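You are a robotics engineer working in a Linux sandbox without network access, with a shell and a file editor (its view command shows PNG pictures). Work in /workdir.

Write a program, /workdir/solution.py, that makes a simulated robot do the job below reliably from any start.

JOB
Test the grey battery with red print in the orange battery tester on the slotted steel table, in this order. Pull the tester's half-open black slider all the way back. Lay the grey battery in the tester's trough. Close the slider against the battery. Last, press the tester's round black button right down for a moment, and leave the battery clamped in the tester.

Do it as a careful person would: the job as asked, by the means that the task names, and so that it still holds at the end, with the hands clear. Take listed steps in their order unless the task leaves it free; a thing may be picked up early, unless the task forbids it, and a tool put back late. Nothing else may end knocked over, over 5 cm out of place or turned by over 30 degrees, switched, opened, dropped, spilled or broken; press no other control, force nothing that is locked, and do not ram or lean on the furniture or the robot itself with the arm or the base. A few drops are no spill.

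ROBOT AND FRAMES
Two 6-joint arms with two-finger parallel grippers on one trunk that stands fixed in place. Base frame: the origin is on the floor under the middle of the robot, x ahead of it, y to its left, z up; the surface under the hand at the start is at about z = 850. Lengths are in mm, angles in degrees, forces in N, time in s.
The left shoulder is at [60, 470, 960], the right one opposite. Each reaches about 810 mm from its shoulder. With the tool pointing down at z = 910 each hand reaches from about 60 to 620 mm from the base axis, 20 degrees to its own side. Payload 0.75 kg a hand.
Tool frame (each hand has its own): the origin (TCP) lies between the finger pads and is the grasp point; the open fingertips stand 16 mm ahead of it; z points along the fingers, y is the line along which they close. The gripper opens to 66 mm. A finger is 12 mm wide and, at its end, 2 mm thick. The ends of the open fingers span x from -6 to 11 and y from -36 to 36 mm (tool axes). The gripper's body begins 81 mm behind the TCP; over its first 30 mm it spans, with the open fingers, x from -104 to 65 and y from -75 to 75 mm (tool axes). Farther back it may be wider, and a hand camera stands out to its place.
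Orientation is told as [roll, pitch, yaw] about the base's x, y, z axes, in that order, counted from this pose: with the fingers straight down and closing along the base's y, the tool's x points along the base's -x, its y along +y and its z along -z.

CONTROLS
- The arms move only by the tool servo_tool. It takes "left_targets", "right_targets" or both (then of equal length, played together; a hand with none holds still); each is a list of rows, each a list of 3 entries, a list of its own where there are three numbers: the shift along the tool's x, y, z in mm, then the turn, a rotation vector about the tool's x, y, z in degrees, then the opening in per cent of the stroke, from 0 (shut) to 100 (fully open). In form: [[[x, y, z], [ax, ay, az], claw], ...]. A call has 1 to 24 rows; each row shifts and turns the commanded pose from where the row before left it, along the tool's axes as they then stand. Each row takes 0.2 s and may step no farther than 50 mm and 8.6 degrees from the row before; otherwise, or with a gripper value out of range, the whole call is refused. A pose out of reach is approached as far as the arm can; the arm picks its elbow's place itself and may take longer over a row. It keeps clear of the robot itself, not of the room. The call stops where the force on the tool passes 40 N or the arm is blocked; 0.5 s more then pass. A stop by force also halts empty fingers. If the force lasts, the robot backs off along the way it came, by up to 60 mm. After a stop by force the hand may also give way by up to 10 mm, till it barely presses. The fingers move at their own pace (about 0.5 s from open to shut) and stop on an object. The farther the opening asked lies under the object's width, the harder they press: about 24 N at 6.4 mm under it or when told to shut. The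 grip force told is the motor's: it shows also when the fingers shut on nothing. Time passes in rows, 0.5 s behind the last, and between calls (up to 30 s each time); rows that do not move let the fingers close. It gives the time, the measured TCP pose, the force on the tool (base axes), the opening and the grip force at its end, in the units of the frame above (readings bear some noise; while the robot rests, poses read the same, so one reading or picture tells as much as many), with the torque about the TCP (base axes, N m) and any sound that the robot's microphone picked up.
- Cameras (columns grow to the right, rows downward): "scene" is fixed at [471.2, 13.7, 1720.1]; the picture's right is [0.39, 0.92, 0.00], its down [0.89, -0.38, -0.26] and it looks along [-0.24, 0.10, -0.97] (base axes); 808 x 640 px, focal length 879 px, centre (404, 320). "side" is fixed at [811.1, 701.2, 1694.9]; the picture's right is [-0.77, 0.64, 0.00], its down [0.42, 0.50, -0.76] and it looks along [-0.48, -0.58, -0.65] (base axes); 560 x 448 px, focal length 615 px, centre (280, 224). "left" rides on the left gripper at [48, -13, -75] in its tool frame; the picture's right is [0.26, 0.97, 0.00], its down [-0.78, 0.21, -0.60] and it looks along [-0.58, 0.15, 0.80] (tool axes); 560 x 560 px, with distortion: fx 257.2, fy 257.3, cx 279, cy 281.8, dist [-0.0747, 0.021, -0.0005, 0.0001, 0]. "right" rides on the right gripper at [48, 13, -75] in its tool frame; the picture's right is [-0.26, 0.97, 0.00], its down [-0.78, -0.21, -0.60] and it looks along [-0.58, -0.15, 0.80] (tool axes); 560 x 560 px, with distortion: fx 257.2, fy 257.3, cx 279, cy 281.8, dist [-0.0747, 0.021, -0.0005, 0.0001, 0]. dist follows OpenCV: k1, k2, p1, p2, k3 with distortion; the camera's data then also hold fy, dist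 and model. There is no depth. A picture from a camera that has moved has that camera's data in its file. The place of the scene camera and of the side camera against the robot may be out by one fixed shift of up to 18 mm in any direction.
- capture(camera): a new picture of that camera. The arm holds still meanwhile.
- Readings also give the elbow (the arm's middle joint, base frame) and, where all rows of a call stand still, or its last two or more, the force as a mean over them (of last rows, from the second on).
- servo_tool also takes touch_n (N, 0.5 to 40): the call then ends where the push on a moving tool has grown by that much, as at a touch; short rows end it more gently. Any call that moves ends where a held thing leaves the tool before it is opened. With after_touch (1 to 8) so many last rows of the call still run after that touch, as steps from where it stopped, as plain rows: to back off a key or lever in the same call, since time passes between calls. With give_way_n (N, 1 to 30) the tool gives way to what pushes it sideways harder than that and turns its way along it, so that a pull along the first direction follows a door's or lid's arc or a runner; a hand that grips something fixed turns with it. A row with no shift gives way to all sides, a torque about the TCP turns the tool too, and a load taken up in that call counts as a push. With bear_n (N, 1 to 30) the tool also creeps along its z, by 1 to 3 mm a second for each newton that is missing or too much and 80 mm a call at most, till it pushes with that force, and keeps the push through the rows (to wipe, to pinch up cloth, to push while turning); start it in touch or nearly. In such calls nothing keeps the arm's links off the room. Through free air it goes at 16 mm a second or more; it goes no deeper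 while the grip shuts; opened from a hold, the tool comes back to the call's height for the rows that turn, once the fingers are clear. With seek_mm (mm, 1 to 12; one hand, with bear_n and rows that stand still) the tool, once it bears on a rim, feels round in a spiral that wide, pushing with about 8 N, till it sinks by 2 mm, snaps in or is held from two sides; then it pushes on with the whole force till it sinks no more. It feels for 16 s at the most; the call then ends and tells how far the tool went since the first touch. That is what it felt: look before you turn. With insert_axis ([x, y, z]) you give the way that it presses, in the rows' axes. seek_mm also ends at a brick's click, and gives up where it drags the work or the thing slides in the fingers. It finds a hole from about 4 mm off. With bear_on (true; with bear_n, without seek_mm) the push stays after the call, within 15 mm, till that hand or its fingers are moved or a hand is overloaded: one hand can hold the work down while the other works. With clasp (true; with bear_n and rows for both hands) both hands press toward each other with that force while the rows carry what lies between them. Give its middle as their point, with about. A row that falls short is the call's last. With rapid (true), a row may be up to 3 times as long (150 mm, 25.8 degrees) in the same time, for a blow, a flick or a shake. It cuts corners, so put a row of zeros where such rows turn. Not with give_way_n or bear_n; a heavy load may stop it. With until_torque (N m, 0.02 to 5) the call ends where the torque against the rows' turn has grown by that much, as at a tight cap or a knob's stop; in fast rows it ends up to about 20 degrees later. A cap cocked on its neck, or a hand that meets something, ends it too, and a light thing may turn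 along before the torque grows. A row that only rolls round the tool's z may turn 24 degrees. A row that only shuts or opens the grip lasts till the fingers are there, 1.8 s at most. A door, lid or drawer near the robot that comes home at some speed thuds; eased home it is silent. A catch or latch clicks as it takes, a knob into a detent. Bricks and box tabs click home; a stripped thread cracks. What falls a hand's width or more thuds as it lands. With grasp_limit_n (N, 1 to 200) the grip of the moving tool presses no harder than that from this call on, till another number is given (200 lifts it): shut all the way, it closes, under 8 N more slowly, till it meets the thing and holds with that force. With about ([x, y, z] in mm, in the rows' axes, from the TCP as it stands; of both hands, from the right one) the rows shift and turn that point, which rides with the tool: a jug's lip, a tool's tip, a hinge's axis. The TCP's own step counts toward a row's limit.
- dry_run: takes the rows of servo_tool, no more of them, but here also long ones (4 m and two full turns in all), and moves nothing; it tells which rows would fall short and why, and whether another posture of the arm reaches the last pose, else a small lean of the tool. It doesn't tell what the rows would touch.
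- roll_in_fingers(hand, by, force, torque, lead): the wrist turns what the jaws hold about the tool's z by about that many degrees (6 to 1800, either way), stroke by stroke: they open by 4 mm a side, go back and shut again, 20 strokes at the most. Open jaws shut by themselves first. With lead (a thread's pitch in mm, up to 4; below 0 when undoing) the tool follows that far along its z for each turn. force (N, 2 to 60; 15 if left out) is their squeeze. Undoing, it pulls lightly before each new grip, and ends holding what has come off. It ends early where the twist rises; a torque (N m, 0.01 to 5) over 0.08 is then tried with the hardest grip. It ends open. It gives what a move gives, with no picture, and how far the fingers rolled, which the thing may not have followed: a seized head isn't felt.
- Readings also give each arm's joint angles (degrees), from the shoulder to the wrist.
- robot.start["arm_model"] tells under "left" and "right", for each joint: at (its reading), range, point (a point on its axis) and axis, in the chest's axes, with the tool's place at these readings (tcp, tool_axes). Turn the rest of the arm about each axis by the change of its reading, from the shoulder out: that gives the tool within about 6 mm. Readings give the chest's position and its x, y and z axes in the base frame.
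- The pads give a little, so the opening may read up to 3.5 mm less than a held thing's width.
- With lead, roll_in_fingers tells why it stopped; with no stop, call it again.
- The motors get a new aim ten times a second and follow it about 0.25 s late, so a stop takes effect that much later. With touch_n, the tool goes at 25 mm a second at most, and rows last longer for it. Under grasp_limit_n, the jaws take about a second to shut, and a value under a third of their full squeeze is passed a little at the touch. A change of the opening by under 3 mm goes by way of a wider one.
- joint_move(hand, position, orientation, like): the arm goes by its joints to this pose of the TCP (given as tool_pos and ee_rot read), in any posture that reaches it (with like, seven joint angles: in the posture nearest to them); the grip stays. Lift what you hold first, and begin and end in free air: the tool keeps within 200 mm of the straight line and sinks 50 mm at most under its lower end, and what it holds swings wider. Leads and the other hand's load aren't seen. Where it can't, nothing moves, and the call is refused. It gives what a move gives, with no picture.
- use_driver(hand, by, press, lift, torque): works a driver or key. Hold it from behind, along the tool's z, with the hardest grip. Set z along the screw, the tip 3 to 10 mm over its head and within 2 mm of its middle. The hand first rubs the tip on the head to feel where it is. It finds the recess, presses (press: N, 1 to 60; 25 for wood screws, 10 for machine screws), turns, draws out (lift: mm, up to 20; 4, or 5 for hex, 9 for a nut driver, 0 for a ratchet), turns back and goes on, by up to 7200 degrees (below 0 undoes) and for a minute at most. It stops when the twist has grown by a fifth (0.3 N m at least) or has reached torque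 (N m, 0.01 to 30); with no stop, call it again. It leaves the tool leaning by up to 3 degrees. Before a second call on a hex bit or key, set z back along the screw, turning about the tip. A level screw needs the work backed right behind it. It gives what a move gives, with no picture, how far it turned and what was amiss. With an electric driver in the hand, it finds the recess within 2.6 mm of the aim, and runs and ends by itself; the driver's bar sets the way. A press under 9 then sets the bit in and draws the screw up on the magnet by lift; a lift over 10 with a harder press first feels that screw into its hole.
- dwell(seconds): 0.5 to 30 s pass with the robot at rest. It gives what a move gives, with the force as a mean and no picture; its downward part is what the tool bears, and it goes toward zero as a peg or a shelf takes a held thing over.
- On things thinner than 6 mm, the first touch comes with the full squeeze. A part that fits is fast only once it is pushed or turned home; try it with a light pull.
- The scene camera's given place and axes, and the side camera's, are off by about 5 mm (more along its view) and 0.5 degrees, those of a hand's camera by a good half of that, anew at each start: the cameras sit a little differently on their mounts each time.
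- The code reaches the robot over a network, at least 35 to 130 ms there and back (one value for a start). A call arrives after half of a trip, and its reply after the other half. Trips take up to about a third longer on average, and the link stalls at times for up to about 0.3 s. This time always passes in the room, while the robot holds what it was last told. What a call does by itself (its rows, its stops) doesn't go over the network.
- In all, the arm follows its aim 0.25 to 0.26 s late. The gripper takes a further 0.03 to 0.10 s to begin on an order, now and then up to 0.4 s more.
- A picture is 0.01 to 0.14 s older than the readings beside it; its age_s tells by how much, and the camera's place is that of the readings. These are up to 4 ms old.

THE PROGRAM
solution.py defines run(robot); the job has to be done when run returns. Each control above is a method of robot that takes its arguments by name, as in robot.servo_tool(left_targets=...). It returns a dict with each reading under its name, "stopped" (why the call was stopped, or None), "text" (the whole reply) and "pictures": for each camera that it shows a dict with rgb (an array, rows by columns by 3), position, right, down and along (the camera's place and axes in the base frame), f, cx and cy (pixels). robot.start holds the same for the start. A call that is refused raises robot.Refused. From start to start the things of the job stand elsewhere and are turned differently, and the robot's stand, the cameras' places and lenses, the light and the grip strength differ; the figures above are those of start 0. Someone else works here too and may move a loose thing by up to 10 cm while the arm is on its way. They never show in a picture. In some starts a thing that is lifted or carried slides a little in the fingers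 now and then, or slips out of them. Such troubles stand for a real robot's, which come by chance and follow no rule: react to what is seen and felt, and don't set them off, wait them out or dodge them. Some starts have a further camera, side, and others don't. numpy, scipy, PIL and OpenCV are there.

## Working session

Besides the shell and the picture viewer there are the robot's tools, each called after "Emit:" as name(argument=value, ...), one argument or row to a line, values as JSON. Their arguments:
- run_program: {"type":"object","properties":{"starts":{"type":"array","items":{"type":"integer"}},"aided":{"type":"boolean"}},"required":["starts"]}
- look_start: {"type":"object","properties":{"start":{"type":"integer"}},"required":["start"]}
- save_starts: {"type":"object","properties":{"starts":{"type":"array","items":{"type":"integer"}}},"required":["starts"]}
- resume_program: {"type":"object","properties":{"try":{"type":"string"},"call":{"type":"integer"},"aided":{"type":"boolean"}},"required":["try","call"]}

Start 0 reads:
time_s: 0.0
left_tool_pos: [337.6, 107.4, 1050.3]
left_ee_rot: [0.7, 0.5, -0.1]
left_force: [-0.3, 0.5, -0.9]
left_wrist_torque: [-0.06, -0.04, 0.0]
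left_gripper_width: 66.1
left_grasp_force: 0.0
left_joint angles: [52.6, 20.6, 0.0, 63.6, 0.0, 96.6, 52.4]
left_elbow: [157.8, 343.2, 1219.1]
right_tool_pos: [334.0, -117.4, 1050.7]
right_ee_rot: [-0.7, 0.3, 0.0]
right_force: [0.1, -0.2, 1.2]
right_wrist_torque: [0.01, -0.01, -0.04]
right_gripper_width: 66.0
right_grasp_force: 0.2
right_joint angles: [52.2, 18.2, 0.0, 67.3, -0.1, 95.3, 52.1]
right_elbow: [151.9, -352.7, 1224.5]
chest position: [-0.0, 0.0, 960.0]
chest axes: [[1.0, -0.0002, 0.0], [0.0002, 1.0, 0.0], [0.0, 0.0, 1.0]]
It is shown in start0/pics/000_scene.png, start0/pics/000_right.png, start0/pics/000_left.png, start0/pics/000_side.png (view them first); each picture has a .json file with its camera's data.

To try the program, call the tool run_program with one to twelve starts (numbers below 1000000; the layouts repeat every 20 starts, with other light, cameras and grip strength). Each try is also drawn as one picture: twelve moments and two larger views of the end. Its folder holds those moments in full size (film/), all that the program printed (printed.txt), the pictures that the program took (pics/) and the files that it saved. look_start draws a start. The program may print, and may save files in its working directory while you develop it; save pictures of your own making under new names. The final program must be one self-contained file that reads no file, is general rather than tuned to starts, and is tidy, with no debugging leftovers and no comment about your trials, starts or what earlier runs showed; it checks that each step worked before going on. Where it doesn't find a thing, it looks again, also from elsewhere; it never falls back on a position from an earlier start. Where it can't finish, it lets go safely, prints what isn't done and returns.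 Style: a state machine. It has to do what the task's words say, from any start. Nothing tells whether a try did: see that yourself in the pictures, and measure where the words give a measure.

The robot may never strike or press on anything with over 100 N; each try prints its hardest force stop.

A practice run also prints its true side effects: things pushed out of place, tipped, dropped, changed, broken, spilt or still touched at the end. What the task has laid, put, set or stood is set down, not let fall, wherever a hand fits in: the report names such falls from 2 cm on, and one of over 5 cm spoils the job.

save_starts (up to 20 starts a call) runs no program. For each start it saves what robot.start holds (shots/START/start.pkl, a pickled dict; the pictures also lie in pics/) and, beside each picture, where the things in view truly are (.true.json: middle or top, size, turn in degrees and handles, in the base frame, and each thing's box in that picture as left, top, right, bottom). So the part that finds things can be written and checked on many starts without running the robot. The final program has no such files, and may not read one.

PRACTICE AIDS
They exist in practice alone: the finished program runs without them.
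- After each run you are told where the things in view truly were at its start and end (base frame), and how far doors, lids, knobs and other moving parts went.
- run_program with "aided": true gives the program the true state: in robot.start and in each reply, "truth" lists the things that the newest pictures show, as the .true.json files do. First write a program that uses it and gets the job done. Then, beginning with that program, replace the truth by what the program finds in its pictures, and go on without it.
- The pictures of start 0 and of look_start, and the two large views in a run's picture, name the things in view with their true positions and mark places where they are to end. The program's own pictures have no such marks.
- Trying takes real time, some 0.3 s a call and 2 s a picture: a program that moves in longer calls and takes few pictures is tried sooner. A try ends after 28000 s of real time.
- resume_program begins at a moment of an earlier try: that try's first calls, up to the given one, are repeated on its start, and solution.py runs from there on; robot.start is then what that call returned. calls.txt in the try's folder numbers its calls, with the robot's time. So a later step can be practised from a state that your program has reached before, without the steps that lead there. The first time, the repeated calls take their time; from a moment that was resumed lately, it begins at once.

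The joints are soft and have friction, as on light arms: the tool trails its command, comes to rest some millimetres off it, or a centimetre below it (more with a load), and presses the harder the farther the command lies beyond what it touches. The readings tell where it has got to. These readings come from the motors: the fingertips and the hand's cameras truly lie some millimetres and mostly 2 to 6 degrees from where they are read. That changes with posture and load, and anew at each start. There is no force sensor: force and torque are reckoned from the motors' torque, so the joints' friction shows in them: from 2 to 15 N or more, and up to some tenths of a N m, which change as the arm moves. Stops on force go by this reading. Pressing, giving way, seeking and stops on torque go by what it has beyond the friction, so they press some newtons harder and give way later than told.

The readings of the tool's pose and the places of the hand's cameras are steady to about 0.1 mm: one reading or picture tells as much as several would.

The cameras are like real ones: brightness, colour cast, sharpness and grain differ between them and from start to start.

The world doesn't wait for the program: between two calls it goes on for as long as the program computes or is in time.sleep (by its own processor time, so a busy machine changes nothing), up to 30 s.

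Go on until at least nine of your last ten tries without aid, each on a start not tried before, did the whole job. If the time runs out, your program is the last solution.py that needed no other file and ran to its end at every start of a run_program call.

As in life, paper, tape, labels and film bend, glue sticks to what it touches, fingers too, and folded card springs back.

```bash
cd /workdir; ls -laR . | head -50; nproc; free -g; python3 -c "import numpy, scipy, cv2, PIL; print(numpy.__version__, scipy.__version__, cv2.__version__, PIL.__version__)"; python3 --version
```

```text
.:
total 16
drwxr-xr-x  4 agent agent 4096 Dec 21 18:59 .
drwxr-xr-x 22 root  root  4096 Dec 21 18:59 ..
drwxr-xr-x  2 agent agent 4096 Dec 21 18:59 pics
drwxr-xr-x  3 agent agent 4096 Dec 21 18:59 start0

./pics:
total 8
drwxr-xr-x 2 agent agent 4096 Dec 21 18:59 .
drwxr-xr-x 4 agent agent 4096 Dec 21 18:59 ..

./start0:
total 12
drwxr-xr-x 3 agent agent 4096 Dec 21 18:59 .
drwxr-xr-x 4 agent agent 4096 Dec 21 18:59 ..
drwxr-xr-x 2 agent agent 4096 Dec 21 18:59 pics

./start0/pics:
total 2228
drwxr-xr-x 2 agent agent   4096 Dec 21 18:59 .
drwxr-xr-x 3 agent agent   4096 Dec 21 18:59 ..
-rw-r--r-- 1 agent agent    272 Jan  1  1970 000_left.json
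-rw-r--r-- 1 agent agent 521162 Jan  1  1970 000_left.png
-rw-r--r-- 1 agent agent    274 Jan  1  1970 000_right.json
-rw-r--r-- 1 agent agent 482572 Jan  1  1970 000_right.png
-rw-r--r-- 1 agent agent    191 Jan  1  1970 000_scene.json
-rw-r--r-- 1 agent agent 809672 Jan  1  1970 000_scene.png
-rw-r--r-- 1 agent agent    195 Jan  1  1970 000_side.json
-rw-r--r-- 1 agent agent 435657 Jan  1  1970 000_side.png
2
               total        used        free      shared  buff/cache   available
Mem:               3           0           3           0           0           3
Swap:              0           0           0
2.3.5 1.16.1 4.12.0 12.3.0
Python 3.13.15
```

View /workdir/start0/pics/000_scene.png

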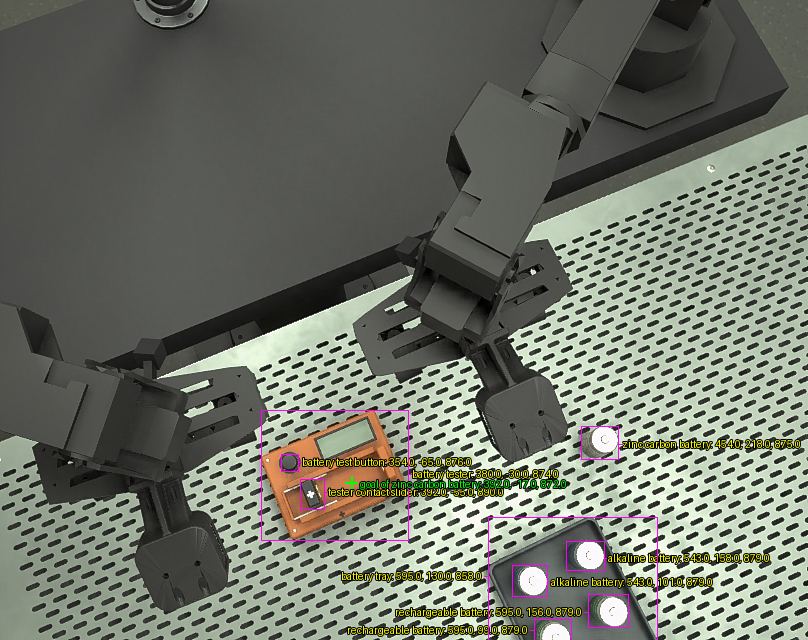

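View /workdir/start0/pics/000_right.png

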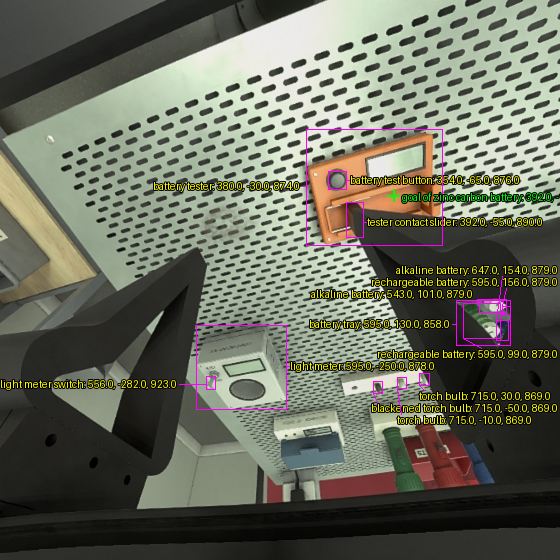

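View /workdir/start0/pics/000_left.png

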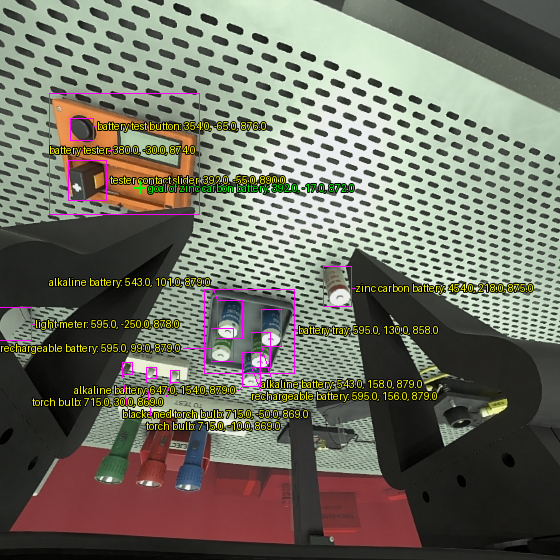

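View /workdir/start0/pics/000_side.png

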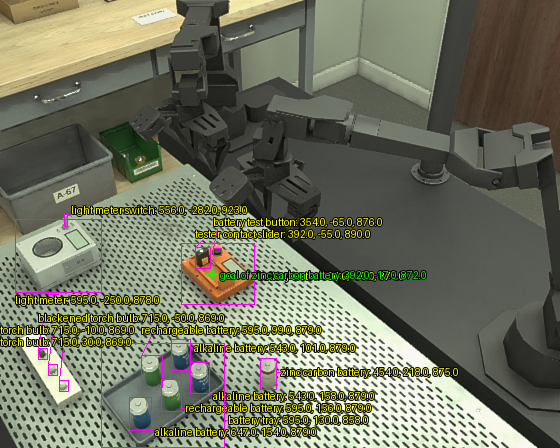

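Emit:
save_starts(
  starts=[0,1,2,3,4,5,6,7,8,9,10,11,12,13,14,15,16,17,18,19],
)

```text
shots/0: start.pkl, pics/000_scene.true.json, pics/000_right.true.json, pics/000_left.true.json, pics/000_side.true.json
shots/1: start.pkl, pics/000_scene.true.json, pics/000_right.true.json, pics/000_left.true.json, pics/000_side.true.json
shots/2: start.pkl, pics/000_scene.true.json, pics/000_right.true.json, pics/000_left.true.json, pics/000_side.true.json
shots/3: start.pkl, pics/000_scene.true.json, pics/000_right.true.json, pics/000_left.true.json, pics/000_side.true.json
shots/4: start.pkl, pics/000_scene.true.json, pics/000_right.true.json, pics/000_left.true.json, pics/000_side.true.json
shots/5: start.pkl, pics/000_scene.true.json, pics/000_right.true.json, pics/000_left.true.json, pics/000_side.true.json
shots/6: start.pkl, pics/000_scene.true.json, pics/000_right.true.json, pics/000_left.true.json, pics/000_side.true.json
shots/7: start.pkl, pics/000_scene.true.json, pics/000_right.true.json, pics/000_left.true.json, pics/000_side.true.json
shots/8: start.pkl, pics/000_scene.true.json, pics/000_right.true.json, pics/000_left.true.json, pics/000_side.true.json
shots/9: start.pkl, pics/000_scene.true.json, pics/000_right.true.json, pics/000_left.true.json, pics/000_side.true.json
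shots/10: start.pkl, pics/000_scene.true.json, pics/000_right.true.json, pics/000_left.true.json, pics/000_side.true.json
shots/11: start.pkl, pics/000_scene.true.json, pics/000_right.true.json, pics/000_left.true.json, pics/000_side.true.json
shots/12: start.pkl, pics/000_scene.true.json, pics/000_right.true.json, pics/000_left.true.json, pics/000_side.true.json
shots/13: start.pkl, pics/000_scene.true.json, pics/000_right.true.json, pics/000_left.true.json, pics/000_side.true.json
shots/14: start.pkl, pics/000_scene.true.json, pics/000_right.true.json, pics/000_left.true.json, pics/000_side.true.json
shots/15: start.pkl, pics/000_scene.true.json, pics/000_right.true.json, pics/000_left.true.json, pics/000_side.true.json
shots/16: start.pkl, pics/000_scene.true.json, pics/000_right.true.json, pics/000_left.true.json, pics/000_side.true.json
shots/17: start.pkl, pics/000_scene.true.json, pics/000_right.true.json, pics/000_left.true.json, pics/000_side.true.json
shots/18: start.pkl, pics/000_scene.true.json, pics/000_right.true.json, pics/000_left.true.json, pics/000_side.true.json
shots/19: start.pkl, pics/000_scene.true.json, pics/000_right.true.json, pics/000_left.true.json, pics/000_side.true.json
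```

```bash
cd /workdir; cat start0/pics/*.json; ls -R shots | head -40
```

```text
{"position": [290.0, 93.9, 1125.9], "right": [-0.2548, 0.9668, 0.0125], "down": [0.781, 0.1982, 0.5922], "along": [0.5701, 0.1607, -0.8056], "f": 257.2, "cx": 279.0, "cy": 281.8, "fy": 257.3, "dist": [-0.0747, 0.021, -0.0005, 0.0001, 0], "model": "radial", "age_s": 0.039}{"position": [285.7, -104.5, 1125.0], "right": [0.2547, 0.967, -0.0134], "down": [0.7794, -0.197, 0.5948], "along": [0.5724, -0.162, -0.8038], "f": 257.2, "cx": 279.0, "cy": 281.8, "fy": 257.3, "dist": [-0.0747, 0.021, -0.0005, 0.0001, 0], "model": "radial", "age_s": 0.022}{"position": [471.2, 13.7, 1720.1], "right": [0.3943, 0.919, 0.0], "down": [0.888, -0.381, -0.2574], "along": [-0.2366, 0.1015, -0.9663], "f": 879.2, "cx": 404.0, "cy": 320.0, "age_s": 0.123}{"position": [811.1, 701.2, 1694.9], "right": [-0.7702, 0.6378, 0.0], "down": [0.4168, 0.5034, -0.7569], "along": [-0.4827, -0.583, -0.6536], "f": 615.4, "cx": 280.0, "cy": 224.0, "age_s": 0.101}shots:
0
1
10
11
12
13
14
15
16
17
18
19
2
3
4
5
6
7
8
9

shots/0:
pics
start.pkl

shots/0/pics:
000_left.json
000_left.png
000_left.true.json
000_right.json
000_right.png
000_right.true.json
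000_scene.json
000_scene.png
000_scene.true.json
000_side.json
000_side.png
000_side.true.json
```

```bash
cd /workdir; python3 -c "
import pickle,json
s=pickle.load(open('shots/0/start.pkl','rb'))
for k,v in s.items():
    if k=='pictures':
        for c,p in v.items(): print(c,{a:(b.shape if a=='rgb' else b) for a,b in p.items()})
    else: print(k,repr(v))
print()
for t in json.load(open('shots/0/pics/000_left.true.json')): print(t)
"; cat shots/0/pics/000_scene.true.json
```

```text
stopped None
text 'time_s: 0.0\nleft_tool_pos: [337.6, 107.4, 1050.3]\nleft_ee_rot: [0.7, 0.5, -0.1]\nleft_force: [-0.3, 0.5, -0.9]\nleft_wrist_torque: [-0.06, -0.04, 0.0]\nleft_gripper_width: 66.1\nleft_grasp_force: 0.0\nleft_joint angles: [52.6, 20.6, 0.0, 63.6, 0.0, 96.6, 52.4]\nleft_elbow: [157.8, 343.2, 1219.1]\nright_tool_pos: [334.0, -117.4, 1050.7]\nright_ee_rot: [-0.7, 0.3, 0.0]\nright_force: [0.1, -0.2, 1.2]\nright_wrist_torque: [0.01, -0.01, -0.04]\nright_gripper_width: 66.0\nright_grasp_force: 0.2\nright_joint angles: [52.2, 18.2, 0.0, 67.3, -0.1, 95.3, 52.1]\nright_elbow: [151.9, -352.7, 1224.5]\nchest position: [-0.0, 0.0, 960.0]\nchest axes: [[1.0, -0.0002, 0.0], [0.0002, 1.0, 0.0], [0.0, 0.0, 1.0]]'
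time_s 0.0
left_tool_pos [337.6, 107.4, 1050.3]
left_ee_rot [0.7, 0.5, -0.1]
left_force [-0.3, 0.5, -0.9]
left_wrist_torque [-0.06, -0.04, 0.0]
left_gripper_width 66.1
left_grasp_force 0.0
left_joint angles [52.6, 20.6, 0.0, 63.6, 0.0, 96.6, 52.4]
left_elbow [157.8, 343.2, 1219.1]
right_tool_pos [334.0, -117.4, 1050.7]
right_ee_rot [-0.7, 0.3, 0.0]
right_force [0.1, -0.2, 1.2]
right_wrist_torque [0.01, -0.01, -0.04]
right_gripper_width 66.0
right_grasp_force 0.2
right_joint angles [52.2, 18.2, 0.0, 67.3, -0.1, 95.3, 52.1]
right_elbow [151.9, -352.7, 1224.5]
chest position [-0.0, 0.0, 960.0]
chest axes [[1.0, -0.0002, 0.0], [0.0002, 1.0, 0.0], [0.0, 0.0, 1.0]]
scene {'position': array([ 471.2,   13.7, 1720.1]), 'right': array([0.3943, 0.919 , 0.    ]), 'down': array([ 0.888 , -0.381 , -0.2574]), 'along': array([-0.2366,  0.1015, -0.9663]), 'f': 879.2, 'cx': 404.0, 'cy': 320.0, 'age_s': 0.123, 'rgb': (640, 808, 3)}
right {'position': array([ 285.7, -104.5, 1125. ]), 'right': array([ 0.2547,  0.967 , -0.0134]), 'down': array([ 0.7794, -0.197 ,  0.5948]), 'along': array([ 0.5724, -0.162 , -0.8038]), 'f': 257.2, 'cx': 279.0, 'cy': 281.8, 'fy': 257.3, 'dist': array([-0.0747,  0.021 , -0.0005,  0.0001,  0.    ]), 'model': 'radial', 'age_s': 0.022, 'rgb': (560, 560, 3)}
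left {'position': array([ 290. ,   93.9, 1125.9]), 'right': array([-0.2548,  0.9668,  0.0125]), 'down': array([0.781 , 0.1982, 0.5922]), 'along': array([ 0.5701,  0.1607, -0.8056]), 'f': 257.2, 'cx': 279.0, 'cy': 281.8, 'fy': 257.3, 'dist': array([-0.0747,  0.021 , -0.0005,  0.0001,  0.    ]), 'model': 'radial', 'age_s': 0.039, 'rgb': (560, 560, 3)}
side {'position': array([ 811.1,  701.2, 1694.9]), 'right': array([-0.7702,  0.6378,  0.    ]), 'down': array([ 0.4168,  0.5034, -0.7569]), 'along': array([-0.4827, -0.583 , -0.6536]), 'f': 615.4, 'cx': 280.0, 'cy': 224.0, 'age_s': 0.101, 'rgb': (448, 560, 3)}
arm_model {'left': {'at': [52.56, 20.57, 0.0, 63.64, 0.01, 96.64, 52.43], 'range': [[-175.0, 175.0], [-104.0, 70.0], [0.0, 0.0], [2.0, 178.0], [-175.0, 175.0], [-105.0, 126.0], [-175.0, 175.0]], 'point': [[60.0, 470.0, -48.0], [60.0, 470.0, 0.0], [60.0, 470.0, 0.0], [158.0, 342.0, 259.9], [278.9, 184.0, 280.1], [339.4, 105.0, 290.2], [338.4, 106.3, 185.4]], 'axis': [[0.0, 0.0, -1.0], [0.794, 0.6079, 0.0], [0.0, 0.0, 0.0], [0.794, 0.6079, 0.0], [-0.6048, 0.79, -0.1008], [0.794, 0.6079, -0.0001], [0.0092, -0.0118, 0.9999]], 'slides': [False, False, False, False, False, False, False], 'tcp': [337.6, 107.4, 90.4], 'tool_axes': [[-1.0, 0.0015, 0.0084], [0.0016, 0.9999, 0.0118], [-0.0084, 0.0118, -0.9999]]}, 'right': {'at': [52.21, 18.16, 0.0, 67.29, -0.11, 95.3, 52.1], 'range': [[-175.0, 175.0], [-104.0, 70.0], [0.0, 0.0], [2.0, 178.0], [-175.0, 175.0], [-105.0, 126.0], [-175.0, 175.0]], 'point': [[60.0, -470.0, -48.1], [60.0, -470.0, 0.0], [60.0, -470.0, 0.0], [152.0, -351.4, 266.5], [274.1, -193.9, 282.4], [335.2, -115.1, 290.3], [334.6, -116.3, 185.6]], 'axis': [[0.0, 0.0, 1.0], [-0.7902, 0.6128, 0.0], [0.0, 0.0, 0.0], [-0.7902, 0.6128, 0.0], [0.6109, 0.7877, 0.0794], [-0.7901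, 0.6129, -0.0018], [-0.0065, -0.0114, -0.9999]], 'slides': [False, False, False, False, False, False, False], 'tcp': [334.0, -117.4, 90.6], 'tool_axes': [[-1.0, -0.0008, 0.0057], [-0.0009, 0.9999, -0.0114], [-0.0057, -0.0114, -0.9999]]}}

time_s
things
{"time_s": 0.0, "things": [{"name": "tester contact slider", "centre": [392.0, -55.0, 890.0], "handles": [[392.0, -55.0, 901.0]], "moves": "slides", "axis": [0.0, -1.0, 0.0], "now": 13.0, "shut_open": [0.0, 30.0], "box": [300, 479, 324, 509]}, {"name": "zinc carbon battery", "centre": [454.0, 218.0, 875.0], "size": [26.0, 26.0, 50.0], "yaw": -7.0, "tilt": 0, "foot_top_z": [850.0, 900.0], "box": [581, 426, 618, 459]}, {"name": "battery tester trough", "top": [392.0, -17.0, 872.0], "size": [64.0, 29.0], "yaw": -90.0}, {"name": "battery test button", "centre": [354.0, -65.0, 876.0], "handles": [[354.0, -65.0, 879.0]], "moves": "slides", "axis": [0.0, 0.0, -1.0], "now": -0.0, "shut_open": [0.0, 3.0], "box": [281, 454, 298, 471]}, {"name": "battery tester", "centre": [380.0, -30.0, 874.0], "size": [120.0, 85.0, 48.0], "yaw": -90.0, "tilt": 0, "foot_top_z": [850.0, 898.0], "box": [261, 410, 408, 540]}, {"name": "alkaline battery", "centre": [543.0, 101.0, 879.0], "size": [26.0, 26.0, 50.0], "yaw": -115.0, "tilt": 0, "foot_top_z": [854.0, 904.0], "box": [512, 565, 547, 596]}, {"name": "alkaline battery", "centre": [543.0, 158.0, 879.0], "size": [26.0, 26.0, 50.0], "yaw": -140.0, "tilt": 0, "foot_top_z": [854.0, 904.0], "box": [566, 541, 604, 570]}, {"name": "light meter switch", "centre": [556.0, -282.0, 923.0], "handles": [[554.0, -282.0, 928.0]], "moves": "turns", "axis": [0.0, 1.0, 0.0], "pivot": [560.0, -282.0, 910.0], "now": -18.0, "shut_open": [-18.0, 18.0]}, {"name": "rechargeable battery", "centre": [595.0, 99.0, 879.0],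 "size": [26.0, 26.0, 50.0], "yaw": -65.0, "tilt": 0, "foot_top_z": [854.0, 904.0], "box": [534, 619, 571, 640]}, {"name": "rechargeable battery", "centre": [595.0, 156.0, 879.0], "size": [26.0, 26.0, 50.0], "yaw": -90.0, "tilt": 0, "foot_top_z": [854.0, 904.0], "box": [588, 594, 628, 627]}, {"name": "battery tray", "centre": [595.0, 130.0, 858.0], "size": [115.0, 160.0, 16.0], "yaw": -88.0, "tilt": 0, "foot_top_z": [850.0, 866.0], "box": [488, 517, 657, 640]}, {"name": "light meter", "centre": [595.0, -250.0, 878.0], "size": [100.0, 120.0, 57.0], "yaw": -90.0, "tilt": 0, "foot_top_z": [850.0, 907.0]}, {"name": "alkaline battery", "centre": [647.0, 154.0, 879.0], "size": [26.0, 26.0, 50.0], "yaw": -40.0, "tilt": 0, "foot_top_z": [854.0, 904.0]}, {"name": "torch bulb", "centre": [715.0, 30.0, 869.0], "size": [12.0, 12.0, 29.0], "yaw": -90.0, "tilt": 0, "foot_top_z": [854.0, 883.0]}, {"name": "blackened torch bulb", "centre": [715.0, -50.0, 869.0], "size": [12.0, 12.0, 29.0], "yaw": -90.0, "tilt": 0, "foot_top_z": [854.0, 883.0]}, {"name": "torch bulb", "centre": [715.0, -10.0, 869.0], "size": [12.0, 12.0, 29.0], "yaw": -90.0, "tilt": 0, "foot_top_z": [854.0, 883.0]}]}
```

```bash
cd /workdir; cat > tab.py <<'E'
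import pickle,json,glob
for i in range(20):
    s=pickle.load(open(f'shots/{i}/start.pkl','rb'))
    th={}
    for f in glob.glob(f'shots/{i}/pics/*.true.json'):
        for t in json.load(open(f))['things']:
            th.setdefault(t['name'],{})[tuple(t.get('centre',t.get('top')))]=t
    print('==',i,list(s['pictures']),s['left_tool_pos'],s['right_tool_pos'],s['chest position'], s['pictures']['scene']['position'], s['pictures']['scene']['f'])
    for n in ['battery tester','tester contact slider','battery tester trough','battery test button','zinc carbon battery','battery tray']:
        for t in th.get(n,{}).values():
            print('  ',n,{k:v for k,v in t.items() if k not in('name','box','moves','handles')})
    print('   others',[(n,list(v)[0]) for n,v in th.items() if n not in ['battery tester','tester contact slider','battery tester trough','battery test button','zinc carbon battery','battery tray']])
E
python3 tab.py
```

```text
== 0 ['scene', 'right', 'left', 'side'] [337.6, 107.4, 1050.3] [334.0, -117.4, 1050.7] [-0.0, 0.0, 960.0] [ 471.2   13.7 1720.1] 879.2
   battery tester {'centre': [380.0, -30.0, 874.0], 'size': [120.0, 85.0, 48.0], 'yaw': -90.0, 'tilt': 0, 'foot_top_z': [850.0, 898.0]}
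   tester contact slider {'centre': [392.0, -55.0, 890.0], 'axis': [0.0, -1.0, 0.0], 'now': 13.0, 'shut_open': [0.0, 30.0]}
   battery tester trough {'top': [392.0, -17.0, 872.0], 'size': [64.0, 29.0], 'yaw': -90.0}
   battery test button {'centre': [354.0, -65.0, 876.0], 'axis': [0.0, 0.0, -1.0], 'now': -0.0, 'shut_open': [0.0, 3.0]}
   zinc carbon battery {'centre': [454.0, 218.0, 875.0], 'size': [26.0, 26.0, 50.0], 'yaw': -7.0, 'tilt': 0, 'foot_top_z': [850.0, 900.0]}
   battery tray {'centre': [595.0, 130.0, 858.0], 'size': [115.0, 160.0, 16.0], 'yaw': -88.0, 'tilt': 0, 'foot_top_z': [850.0, 866.0]}
   others [('alkaline battery', (543.0, 101.0, 879.0)), ('light meter switch', (556.0, -282.0, 923.0)), ('rechargeable battery', (595.0, 99.0, 879.0)), ('light meter', (595.0, -250.0, 878.0)), ('torch bulb', (715.0, 30.0, 869.0)), ('blackened torch bulb', (715.0, -50.0, 869.0))]
== 1 ['scene', 'right', 'left', 'side'] [274.9, 93.7, 1101.9] [319.3, -152.0, 1051.3] [-0.1, 0.0, 960.0] [ 406.4   45.5 1737.7] 879.2
   battery tester {'centre': [380.0, -30.0, 874.0], 'size': [120.0, 85.0, 48.0], 'yaw': -90.0, 'tilt': 0, 'foot_top_z': [850.0, 898.0]}
   tester contact slider {'centre': [393.0, -55.0, 890.0], 'axis': [0.0, -1.0, 0.0], 'now': 13.0, 'shut_open': [0.0, 30.0]}
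   battery tester trough {'top': [393.0, -17.0, 872.0], 'size': [64.0, 29.0], 'yaw': -90.0}
   battery test button {'centre': [355.0, -65.0, 876.0], 'axis': [0.0, 0.0, -1.0], 'now': -0.0, 'shut_open': [0.0, 3.0]}
   zinc carbon battery {'centre': [476.0, 173.0, 875.0], 'size': [26.0, 26.0, 50.0], 'yaw': -129.0, 'tilt': 0, 'foot_top_z': [850.0, 900.0]}
   battery tray {'centre': [595.0, 130.0, 858.0], 'size': [115.0, 160.0, 16.0], 'yaw': -88.0, 'tilt': 0, 'foot_top_z': [850.0, 866.0]}
   others [('light meter switch', (556.0, -282.0, 923.0)), ('light meter', (595.0, -250.0, 878.0)), ('alkaline battery', (543.0, 101.0, 879.0)), ('rechargeable battery', (595.0, 99.0, 879.0)), ('blackened torch bulb', (715.0, -50.0, 869.0))]
== 2 ['scene', 'right', 'left', 'side'] [273.4, 96.4, 1108.4] [315.3, -162.0, 1051.7] [-0.0, 0.1, 960.1] [ 550.5   -3.8 1676.2] 879.2
   battery tester {'centre': [430.0, -80.0, 874.0], 'size': [120.0, 85.0, 48.0], 'yaw': -90.0, 'tilt': 0, 'foot_top_z': [850.0, 898.0]}
   tester contact slider {'centre': [442.0, -105.0, 890.0], 'axis': [0.0, -1.0, 0.0], 'now': 13.0, 'shut_open': [0.0, 30.0]}
   battery tester trough {'top': [442.0, -67.0, 872.0], 'size': [64.0, 29.0], 'yaw': -90.0}
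   battery test button {'centre': [404.0, -115.0, 876.0], 'axis': [0.0, 0.0, -1.0], 'now': -0.0, 'shut_open': [0.0, 3.0]}
   zinc carbon battery {'centre': [415.0, 194.0, 875.0], 'size': [26.0, 26.0, 50.0], 'yaw': 45.0, 'tilt': 0, 'foot_top_z': [850.0, 900.0]}
   others [('light meter switch', (606.0, -332.0, 923.0)), ('alkaline battery', (593.0, 51.0, 879.0)), ('light meter', (645.0, -300.0, 878.0)), ('rechargeable battery', (645.0, 49.0, 879.0))]
== 3 ['scene', 'right', 'left', 'side'] [321.5, 149.1, 1051.0] [314.2, -163.1, 1051.3] [0.0, -0.1, 960.2] [ 102.9   99.1 1700. ] 744.2
   battery tester {'centre': [430.0, -30.0, 874.0], 'size': [120.0, 85.0, 48.0], 'yaw': -90.0, 'tilt': 0, 'foot_top_z': [850.0, 898.0]}
   tester contact slider {'centre': [442.0, -55.0, 890.0], 'axis': [0.0, -1.0, 0.0], 'now': 13.0, 'shut_open': [0.0, 30.0]}
   battery tester trough {'top': [442.0, -17.0, 872.0], 'size': [64.0, 29.0], 'yaw': -90.0}
   battery test button {'centre': [404.0, -65.0, 876.0], 'axis': [0.0, 0.0, -1.0], 'now': -0.0, 'shut_open': [0.0, 3.0]}
   zinc carbon battery {'centre': [322.0, 129.0, 875.0], 'size': [26.0, 26.0, 50.0], 'yaw': 16.0, 'tilt': 0, 'foot_top_z': [850.0, 900.0]}
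   battery tray {'centre': [645.0, 130.0, 858.0], 'size': [115.0, 160.0, 16.0], 'yaw': -88.0, 'tilt': 0, 'foot_top_z': [850.0, 866.0]}
   others [('alkaline battery', (593.0, 158.0, 879.0)), ('light meter switch', (606.0, -282.0, 923.0)), ('rechargeable battery', (645.0, 156.0, 879.0)), ('light meter', (645.0, -250.0, 878.0))]
== 4 ['scene', 'right', 'left', 'side'] [290.0, 17.2, 1049.5] [421.4, -364.2, 1077.6] [0.0, -0.0, 960.0] [ 244.5 -140.1 1734.3] 879.2
   battery tester {'centre': [430.0, -130.0, 874.0], 'size': [120.0, 85.0, 48.0], 'yaw': -90.0, 'tilt': 0, 'foot_top_z': [850.0, 898.0]}
   tester contact slider {'centre': [443.0, -155.0, 890.0], 'axis': [0.0, -1.0, 0.0], 'now': 13.0, 'shut_open': [0.0, 30.0]}
   battery tester trough {'top': [443.0, -117.0, 872.0], 'size': [64.0, 29.0], 'yaw': -90.0}
   battery test button {'centre': [405.0, -165.0, 876.0], 'axis': [0.0, 0.0, -1.0], 'now': -0.0, 'shut_open': [0.0, 3.0]}
   zinc carbon battery {'centre': [438.0, 19.0, 875.0], 'size': [26.0, 26.0, 50.0], 'yaw': -147.0, 'tilt': 0, 'foot_top_z': [850.0, 900.0]}
   battery tray {'centre': [645.0, 30.0, 858.0], 'size': [115.0, 160.0, 16.0], 'yaw': -88.0, 'tilt': 0, 'foot_top_z': [850.0, 866.0]}
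   others [('light meter switch', (606.0, -382.0, 923.0)), ('light meter', (645.0, -350.0, 878.0)), ('alkaline battery', (593.0, 1.0, 879.0)), ('rechargeable battery', (645.0, -1.0, 879.0))]
== 5 ['scene', 'right', 'left', 'side'] [328.2, 132.1, 1050.3] [334.2, -116.6, 1050.5] [-0.1, -0.1, 960.0] [ 482.5   13.2 1716.3] 879.2
   battery tester {'centre': [430.0, -30.0, 874.0], 'size': [120.0, 85.0, 48.0], 'yaw': -90.0, 'tilt': 0, 'foot_top_z': [850.0, 898.0]}
   tester contact slider {'centre': [442.0, -55.0, 890.0], 'axis': [0.0, -1.0, 0.0], 'now': 13.0, 'shut_open': [0.0, 30.0]}
   battery tester trough {'top': [442.0, -17.0, 872.0], 'size': [64.0, 29.0], 'yaw': -90.0}
   battery test button {'centre': [404.0, -65.0, 876.0], 'axis': [0.0, 0.0, -1.0], 'now': -0.0, 'shut_open': [0.0, 3.0]}
   zinc carbon battery {'centre': [457.0, 246.0, 875.0], 'size': [26.0, 26.0, 50.0], 'yaw': -10.0, 'tilt': 0, 'foot_top_z': [850.0, 900.0]}
   battery tray {'centre': [645.0, 130.0, 858.0], 'size': [115.0, 160.0, 16.0], 'yaw': -88.0, 'tilt': 0, 'foot_top_z': [850.0, 866.0]}
   others [('alkaline battery', (593.0, 158.0, 879.0)), ('light meter switch', (606.0, -282.0, 923.0)), ('rechargeable battery', (645.0, 156.0, 879.0)), ('light meter', (645.0, -250.0, 878.0))]
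== 6 ['scene', 'right', 'left', 'side'] [287.6, 38.1, 1049.9] [271.9, -227.3, 1164.9] [-0.0, -0.0, 960.0] [ 431.5 -225.2 2054.7] 879.2
   battery tester {'centre': [430.0, -130.0, 874.0], 'size': [120.0, 85.0, 48.0], 'yaw': -90.0, 'tilt': 0, 'foot_top_z': [850.0, 898.0]}
   tester contact slider {'centre': [443.0, -155.0, 890.0], 'axis': [0.0, -1.0, 0.0], 'now': 13.0, 'shut_open': [0.0, 30.0]}
   battery tester trough {'top': [443.0, -117.0, 872.0], 'size': [64.0, 29.0], 'yaw': -90.0}
   battery test button {'centre': [405.0, -165.0, 876.0], 'axis': [0.0, 0.0, -1.0], 'now': -0.0, 'shut_open': [0.0, 3.0]}
   zinc carbon battery {'centre': [356.0, 54.0, 875.0], 'size': [26.0, 26.0, 50.0], 'yaw': -62.0, 'tilt': 0, 'foot_top_z': [850.0, 900.0]}
   battery tray {'centre': [645.0, 30.0, 858.0], 'size': [115.0, 160.0, 16.0], 'yaw': -88.0, 'tilt': 0, 'foot_top_z': [850.0, 866.0]}
   others [('alkaline battery', (593.0, 58.0, 879.0)), ('rechargeable battery', (645.0, 56.0, 879.0)), ('light meter switch', (606.0, -382.0, 923.0))]
== 7 ['scene', 'right', 'left', 'side'] [279.6, 77.3, 1050.7] [365.4, -276.6, 1051.7] [0.3, 0.0, 960.1] [ 389.6  127.9 1701.1] 879.2
   battery tester {'centre': [380.0, -80.0, 874.0], 'size': [120.0, 85.0, 48.0], 'yaw': -90.0, 'tilt': 0, 'foot_top_z': [850.0, 898.0]}
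   tester contact slider {'centre': [393.0, -105.0, 890.0], 'axis': [0.0, -1.0, 0.0], 'now': 13.0, 'shut_open': [0.0, 30.0]}
   battery tester trough {'top': [393.0, -67.0, 872.0], 'size': [64.0, 29.0], 'yaw': -90.0}
   battery test button {'centre': [355.0, -115.0, 876.0], 'axis': [0.0, 0.0, -1.0], 'now': -0.0, 'shut_open': [0.0, 3.0]}
   zinc carbon battery {'centre': [346.0, 98.0, 875.0], 'size': [26.0, 26.0, 50.0], 'yaw': 17.0, 'tilt': 0, 'foot_top_z': [850.0, 900.0]}
   battery tray {'centre': [595.0, 80.0, 858.0], 'size': [115.0, 160.0, 16.0], 'yaw': -88.0, 'tilt': 0, 'foot_top_z': [850.0, 866.0]}
   others [('light meter switch', (556.0, -332.0, 923.0)), ('light meter', (595.0, -300.0, 878.0)), ('alkaline battery', (543.0, 108.0, 879.0)), ('rechargeable battery', (595.0, 106.0, 879.0)), ('blackened torch bulb', (715.0, -100.0, 869.0)), ('bulb rack', (715.0, -80.0, 858.0)), ('torch bulb', (715.0, -60.0, 869.0))]
== 8 ['scene', 'right', 'left', 'side'] [286.3, 50.4, 1050.0] [371.6, -299.5, 1075.8] [0.0, 0.1, 959.9] [ 386.3  148.  1695. ] 879.2
   battery tester {'centre': [380.0, -80.0, 874.0], 'size': [120.0, 85.0, 48.0], 'yaw': -90.0, 'tilt': 0, 'foot_top_z': [850.0, 898.0]}
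   tester contact slider {'centre': [393.0, -105.0, 890.0], 'axis': [0.0, -1.0, 0.0], 'now': 13.0, 'shut_open': [0.0, 30.0]}
   battery tester trough {'top': [393.0, -67.0, 872.0], 'size': [64.0, 29.0], 'yaw': -90.0}
   battery test button {'centre': [355.0, -115.0, 876.0], 'axis': [0.0, 0.0, -1.0], 'now': -0.0, 'shut_open': [0.0, 3.0]}
   zinc carbon battery {'centre': [350.0, 88.0, 875.0], 'size': [26.0, 26.0, 50.0], 'yaw': 42.0, 'tilt': 0, 'foot_top_z': [850.0, 900.0]}
   battery tray {'centre': [595.0, 80.0, 858.0], 'size': [115.0, 160.0, 16.0], 'yaw': -88.0, 'tilt': 0, 'foot_top_z': [850.0, 866.0]}
   others [('light meter switch', (556.0, -332.0, 923.0)), ('light meter', (595.0, -300.0, 878.0)), ('alkaline battery', (543.0, 51.0, 879.0)), ('rechargeable battery', (595.0, 49.0, 879.0)), ('blackened torch bulb', (715.0, -100.0, 869.0))]
== 9 ['scene', 'right', 'left', 'side'] [335.1, 115.2, 1050.4] [371.0, -278.7, 1080.7] [0.2, -0.1, 959.9] [ 593.3  -71.9 2060. ] 879.2
   battery tester {'centre': [430.0, -80.0, 874.0], 'size': [120.0, 85.0, 48.0], 'yaw': -90.0, 'tilt': 0, 'foot_top_z': [850.0, 898.0]}
   tester contact slider {'centre': [443.0, -105.0, 890.0], 'axis': [0.0, -1.0, 0.0], 'now': 13.0, 'shut_open': [0.0, 30.0]}
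   battery tester trough {'top': [443.0, -67.0, 872.0], 'size': [64.0, 29.0], 'yaw': -90.0}
   battery test button {'centre': [405.0, -115.0, 876.0], 'axis': [0.0, 0.0, -1.0], 'now': -0.0, 'shut_open': [0.0, 3.0]}
   zinc carbon battery {'centre': [403.0, 131.0, 875.0], 'size': [26.0, 26.0, 50.0], 'yaw': -36.0, 'tilt': 0, 'foot_top_z': [850.0, 900.0]}
   battery tray {'centre': [645.0, 80.0, 858.0], 'size': [115.0, 160.0, 16.0], 'yaw': -88.0, 'tilt': 0, 'foot_top_z': [850.0, 866.0]}
   others [('light meter switch', (606.0, -332.0, 923.0)), ('alkaline battery', (593.0, 108.0, 879.0)), ('light meter', (645.0, -300.0, 878.0)), ('rechargeable battery', (645.0, 106.0, 879.0))]
== 10 ['scene', 'right', 'left', 'side'] [273.7, 96.4, 1089.8] [308.8, -173.5, 1111.0] [-0.1, -0.0, 959.9] [ 1.0000e+00 -5.2500e+01  1.6917e+03] 879.2
   battery tester {'centre': [380.0, -30.0, 874.0], 'size': [120.0, 85.0, 48.0], 'yaw': -90.0, 'tilt': 0, 'foot_top_z': [850.0, 898.0]}
   tester contact slider {'centre': [393.0, -55.0, 890.0], 'axis': [0.0, -1.0, 0.0], 'now': 13.0, 'shut_open': [0.0, 30.0]}
   battery tester trough {'top': [393.0, -17.0, 872.0], 'size': [64.0, 29.0], 'yaw': -90.0}
   battery test button {'centre': [355.0, -65.0, 876.0], 'axis': [0.0, 0.0, -1.0], 'now': -0.0, 'shut_open': [0.0, 3.0]}
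   zinc carbon battery {'centre': [309.0, 198.0, 875.0], 'size': [26.0, 26.0, 50.0], 'yaw': 11.0, 'tilt': 0, 'foot_top_z': [850.0, 900.0]}
   battery tray {'centre': [595.0, 130.0, 858.0], 'size': [115.0, 160.0, 16.0], 'yaw': -88.0, 'tilt': 0, 'foot_top_z': [850.0, 866.0]}
   others [('light meter switch', (556.0, -282.0, 923.0)), ('alkaline battery', (543.0, 101.0, 879.0)), ('light meter', (595.0, -250.0, 878.0)), ('rechargeable battery', (595.0, 99.0, 879.0))]
== 11 ['scene', 'right', 'left', 'side'] [282.7, 65.4, 1050.4] [390.6, -344.8, 1073.1] [0.1, -0.1, 960.2] [ 365.  -102.1 1770.4] 879.2
   battery tester {'centre': [380.0, -130.0, 874.0], 'size': [120.0, 85.0, 48.0], 'yaw': -90.0, 'tilt': 0, 'foot_top_z': [850.0, 898.0]}
   tester contact slider {'centre': [393.0, -155.0, 890.0], 'axis': [0.0, -1.0, 0.0], 'now': 13.0, 'shut_open': [0.0, 30.0]}
   battery tester trough {'top': [393.0, -117.0, 872.0], 'size': [64.0, 29.0], 'yaw': -90.0}
   battery test button {'centre': [355.0, -165.0, 876.0], 'axis': [0.0, 0.0, -1.0], 'now': -0.0, 'shut_open': [0.0, 3.0]}
   zinc carbon battery {'centre': [483.0, 108.0, 875.0], 'size': [26.0, 26.0, 50.0], 'yaw': -52.0, 'tilt': 0, 'foot_top_z': [850.0, 900.0]}
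   battery tray {'centre': [595.0, 30.0, 858.0], 'size': [115.0, 160.0, 16.0], 'yaw': -88.0, 'tilt': 0, 'foot_top_z': [850.0, 866.0]}
   others [('light meter switch', (556.0, -382.0, 923.0)), ('light meter', (595.0, -350.0, 878.0)), ('alkaline battery', (543.0, 58.0, 879.0)), ('rechargeable battery', (595.0, 56.0, 879.0)), ('blackened torch bulb', (715.0, -150.0, 869.0)), ('bulb rack', (715.0, -130.0, 858.0)), ('torch bulb', (715.0, -110.0, 869.0))]
== 12 ['scene', 'right', 'left', 'side'] [280.0, 76.5, 1049.9] [301.8, -185.5, 1122.6] [-0.3, 0.1, 960.1] [ 407.6  169.4 1668.5] 879.2
   battery tester {'centre': [380.0, -80.0, 874.0], 'size': [120.0, 85.0, 48.0], 'yaw': -90.0, 'tilt': 0, 'foot_top_z': [850.0, 898.0]}
   tester contact slider {'centre': [392.0, -105.0, 890.0], 'axis': [0.0, -1.0, 0.0], 'now': 13.0, 'shut_open': [0.0, 30.0]}
   battery tester trough {'top': [392.0, -67.0, 872.0], 'size': [64.0, 29.0], 'yaw': -90.0}
   battery test button {'centre': [354.0, -115.0, 876.0], 'axis': [0.0, 0.0, -1.0], 'now': -0.0, 'shut_open': [0.0, 3.0]}
   zinc carbon battery {'centre': [343.0, 105.0, 875.0], 'size': [26.0, 26.0, 50.0], 'yaw': -106.0, 'tilt': 0, 'foot_top_z': [850.0, 900.0]}
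   battery tray {'centre': [595.0, 80.0, 858.0], 'size': [115.0, 160.0, 16.0], 'yaw': -88.0, 'tilt': 0, 'foot_top_z': [850.0, 866.0]}
   others [('alkaline battery', (543.0, 51.0, 879.0)), ('light meter switch', (556.0, -332.0, 923.0)), ('rechargeable battery', (595.0, 49.0, 879.0)), ('light meter', (595.0, -300.0, 878.0))]
== 13 ['scene', 'right', 'left', 'side'] [278.2, 82.1, 1050.7] [365.1, -203.9, 1051.4] [0.1, -0.0, 960.2] [ 247.3  178.9 1701.5] 879.2
   battery tester {'centre': [380.0, -80.0, 874.0], 'size': [120.0, 85.0, 48.0], 'yaw': -90.0, 'tilt': 0, 'foot_top_z': [850.0, 898.0]}
   tester contact slider {'centre': [392.0, -105.0, 890.0], 'axis': [0.0, -1.0, 0.0], 'now': 13.0, 'shut_open': [0.0, 30.0]}
   battery tester trough {'top': [392.0, -67.0, 872.0], 'size': [64.0, 29.0], 'yaw': -90.0}
   battery test button {'centre': [354.0, -115.0, 876.0], 'axis': [0.0, 0.0, -1.0], 'now': -0.0, 'shut_open': [0.0, 3.0]}
   zinc carbon battery {'centre': [322.0, 121.0, 875.0], 'size': [26.0, 26.0, 50.0], 'yaw': -142.0, 'tilt': 0, 'foot_top_z': [850.0, 900.0]}
   battery tray {'centre': [595.0, 80.0, 858.0], 'size': [115.0, 160.0, 16.0], 'yaw': -88.0, 'tilt': 0, 'foot_top_z': [850.0, 866.0]}
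   others [('light meter switch', (556.0, -332.0, 923.0)), ('light meter', (595.0, -300.0, 878.0)), ('alkaline battery', (543.0, 51.0, 879.0)), ('rechargeable battery', (595.0, 49.0, 879.0)), ('blackened torch bulb', (715.0, -100.0, 869.0)), ('bulb rack', (715.0, -80.0, 858.0)), ('torch bulb', (715.0, -60.0, 869.0))]
== 14 ['scene', 'right', 'left', 'side'] [322.0, 148.6, 1051.7] [310.5, -170.8, 1093.2] [0.1, 0.0, 960.0] [ 249.7  122.  1764.6] 877.7
   battery tester {'centre': [380.0, -30.0, 874.0], 'size': [120.0, 85.0, 48.0], 'yaw': -90.0, 'tilt': 0, 'foot_top_z': [850.0, 898.0]}
   tester contact slider {'centre': [393.0, -55.0, 890.0], 'axis': [0.0, -1.0, 0.0], 'now': 13.0, 'shut_open': [0.0, 30.0]}
   battery tester trough {'top': [393.0, -17.0, 872.0], 'size': [64.0, 29.0], 'yaw': -90.0}
   battery test button {'centre': [355.0, -65.0, 876.0], 'axis': [0.0, 0.0, -1.0], 'now': -0.0, 'shut_open': [0.0, 3.0]}
   zinc carbon battery {'centre': [482.0, 224.0, 875.0], 'size': [26.0, 26.0, 50.0], 'yaw': -78.0, 'tilt': 0, 'foot_top_z': [850.0, 900.0]}
   battery tray {'centre': [595.0, 130.0, 858.0], 'size': [115.0, 160.0, 16.0], 'yaw': -88.0, 'tilt': 0, 'foot_top_z': [850.0, 866.0]}
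   others [('alkaline battery', (543.0, 158.0, 879.0)), ('light meter switch', (556.0, -282.0, 923.0)), ('rechargeable battery', (595.0, 156.0, 879.0)), ('light meter', (595.0, -250.0, 878.0)), ('torch bulb', (715.0, 30.0, 869.0))]
== 15 ['scene', 'right', 'left', 'side'] [277.2, 84.8, 1080.4] [320.2, -151.6, 1051.5] [0.0, 0.0, 959.9] [ 339.3  112.5 1724.4] 755.0
   battery tester {'centre': [380.0, -80.0, 874.0], 'size': [120.0, 85.0, 48.0], 'yaw': -90.0, 'tilt': 0, 'foot_top_z': [850.0, 898.0]}
   tester contact slider {'centre': [392.0, -105.0, 890.0], 'axis': [0.0, -1.0, 0.0], 'now': 13.0, 'shut_open': [0.0, 30.0]}
   battery tester trough {'top': [392.0, -67.0, 872.0], 'size': [64.0, 29.0], 'yaw': -90.0}
   battery test button {'centre': [354.0, -115.0, 876.0], 'axis': [0.0, 0.0, -1.0], 'now': -0.0, 'shut_open': [0.0, 3.0]}
   zinc carbon battery {'centre': [400.0, 203.0, 875.0], 'size': [26.0, 26.0, 50.0], 'yaw': -169.0, 'tilt': 0, 'foot_top_z': [850.0, 900.0]}
   battery tray {'centre': [595.0, 80.0, 858.0], 'size': [115.0, 160.0, 16.0], 'yaw': -88.0, 'tilt': 0, 'foot_top_z': [850.0, 866.0]}
   others [('light meter switch', (556.0, -332.0, 923.0)), ('alkaline battery', (543.0, 108.0, 879.0)), ('light meter', (595.0, -300.0, 878.0)), ('rechargeable battery', (595.0, 106.0, 879.0)), ('blackened torch bulb', (715.0, -100.0, 869.0)), ('torch bulb', (715.0, -60.0, 869.0)), ('bulb rack', (715.0, -80.0, 858.0))]
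== 16 ['scene', 'right', 'left', 'side'] [285.2, 52.9, 1050.0] [291.6, -201.6, 1128.0] [0.1, 0.1, 960.1] [ 531.5  -44.8 1651.9] 879.2
   battery tester {'centre': [380.0, -130.0, 874.0], 'size': [120.0, 85.0, 48.0], 'yaw': -90.0, 'tilt': 0, 'foot_top_z': [850.0, 898.0]}
   tester contact slider {'centre': [393.0, -155.0, 890.0], 'axis': [0.0, -1.0, 0.0], 'now': 13.0, 'shut_open': [0.0, 30.0]}
   battery tester trough {'top': [393.0, -117.0, 872.0], 'size': [64.0, 29.0], 'yaw': -90.0}
   battery test button {'centre': [355.0, -165.0, 876.0], 'axis': [0.0, 0.0, -1.0], 'now': -0.0, 'shut_open': [0.0, 3.0]}
   zinc carbon battery {'centre': [429.0, 52.0, 875.0], 'size': [26.0, 26.0, 50.0], 'yaw': -166.0, 'tilt': 0, 'foot_top_z': [850.0, 900.0]}
   battery tray {'centre': [595.0, 30.0, 858.0], 'size': [115.0, 160.0, 16.0], 'yaw': -88.0, 'tilt': 0, 'foot_top_z': [850.0, 866.0]}
   others [('alkaline battery', (543.0, 58.0, 879.0)), ('rechargeable battery', (595.0, 56.0, 879.0)), ('light meter switch', (556.0, -382.0, 923.0)), ('light meter', (595.0, -350.0, 878.0))]
== 17 ['scene', 'right', 'left', 'side'] [337.6, 109.3, 1050.5] [346.1, -235.2, 1083.4] [-0.0, 0.0, 960.0] [ 347.5  -94.1 1738.5] 879.2
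   battery tester {'centre': [380.0, -80.0, 874.0], 'size': [120.0, 85.0, 48.0], 'yaw': -90.0, 'tilt': 0, 'foot_top_z': [850.0, 898.0]}
   tester contact slider {'centre': [393.0, -105.0, 890.0], 'axis': [0.0, -1.0, 0.0], 'now': 13.0, 'shut_open': [0.0, 30.0]}
   battery tester trough {'top': [393.0, -67.0, 872.0], 'size': [64.0, 29.0], 'yaw': -90.0}
   battery test button {'centre': [355.0, -115.0, 876.0], 'axis': [0.0, 0.0, -1.0], 'now': -0.0, 'shut_open': [0.0, 3.0]}
   zinc carbon battery {'centre': [432.0, 137.0, 875.0], 'size': [26.0, 26.0, 50.0], 'yaw': -180.0, 'tilt': 0, 'foot_top_z': [850.0, 900.0]}
   battery tray {'centre': [595.0, 80.0, 858.0], 'size': [115.0, 160.0, 16.0], 'yaw': -88.0, 'tilt': 0, 'foot_top_z': [850.0, 866.0]}
   others [('alkaline battery', (543.0, 108.0, 879.0)), ('light meter switch', (556.0, -332.0, 923.0)), ('rechargeable battery', (595.0, 106.0, 879.0)), ('light meter', (595.0, -300.0, 878.0)), ('torch bulb', (715.0, -20.0, 869.0)), ('blackened torch bulb', (715.0, -100.0, 869.0))]
== 18 ['scene', 'right', 'left', 'side'] [272.4, 99.0, 1095.2] [310.6, -171.0, 1077.5] [0.1, -0.0, 960.0] [  54.2 -135.7 1688.1] 879.2
   battery tester {'centre': [380.0, -30.0, 874.0], 'size': [120.0, 85.0, 48.0], 'yaw': -90.0, 'tilt': 0, 'foot_top_z': [850.0, 898.0]}
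   tester contact slider {'centre': [393.0, -55.0, 890.0], 'axis': [0.0, -1.0, 0.0], 'now': 13.0, 'shut_open': [0.0, 30.0]}
   battery tester trough {'top': [393.0, -17.0, 872.0], 'size': [64.0, 29.0], 'yaw': -90.0}
   battery test button {'centre': [355.0, -65.0, 876.0], 'axis': [0.0, 0.0, -1.0], 'now': -0.0, 'shut_open': [0.0, 3.0]}
   zinc carbon battery {'centre': [298.0, 121.0, 875.0], 'size': [26.0, 26.0, 50.0], 'yaw': -23.0, 'tilt': 0, 'foot_top_z': [850.0, 900.0]}
   battery tray {'centre': [595.0, 130.0, 858.0], 'size': [115.0, 160.0, 16.0], 'yaw': -88.0, 'tilt': 0, 'foot_top_z': [850.0, 866.0]}
   others [('light meter switch', (556.0, -282.0, 923.0)), ('alkaline battery', (543.0, 101.0, 879.0)), ('light meter', (595.0, -250.0, 878.0)), ('rechargeable battery', (595.0, 99.0, 879.0))]
== 19 ['scene', 'right', 'left', 'side'] [282.7, 64.3, 1049.7] [357.8, -216.3, 1051.7] [-0.1, 0.0, 960.0] [ 288.6   49.8 1715.1] 879.2
   battery tester {'centre': [380.0, -80.0, 874.0], 'size': [120.0, 85.0, 48.0], 'yaw': -90.0, 'tilt': 0, 'foot_top_z': [850.0, 898.0]}
   tester contact slider {'centre': [392.0, -105.0, 890.0], 'axis': [0.0, -1.0, 0.0], 'now': 13.0, 'shut_open': [0.0, 30.0]}
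   battery tester trough {'top': [392.0, -67.0, 872.0], 'size': [64.0, 29.0], 'yaw': -90.0}
   battery test button {'centre': [354.0, -115.0, 876.0], 'axis': [0.0, 0.0, -1.0], 'now': -0.0, 'shut_open': [0.0, 3.0]}
   zinc carbon battery {'centre': [357.0, 105.0, 875.0], 'size': [26.0, 26.0, 50.0], 'yaw': -19.0, 'tilt': 0, 'foot_top_z': [850.0, 900.0]}
   battery tray {'centre': [595.0, 80.0, 858.0], 'size': [115.0, 160.0, 16.0], 'yaw': -88.0, 'tilt': 0, 'foot_top_z': [850.0, 866.0]}
   others [('light meter switch', (556.0, -332.0, 923.0)), ('light meter', (595.0, -300.0, 878.0)), ('alkaline battery', (543.0, 51.0, 879.0)), ('rechargeable battery', (595.0, 49.0, 879.0)), ('blackened torch bulb', (715.0, -100.0, 869.0)), ('bulb rack', (715.0, -80.0, 858.0)), ('torch bulb', (715.0, -60.0, 869.0))]
```

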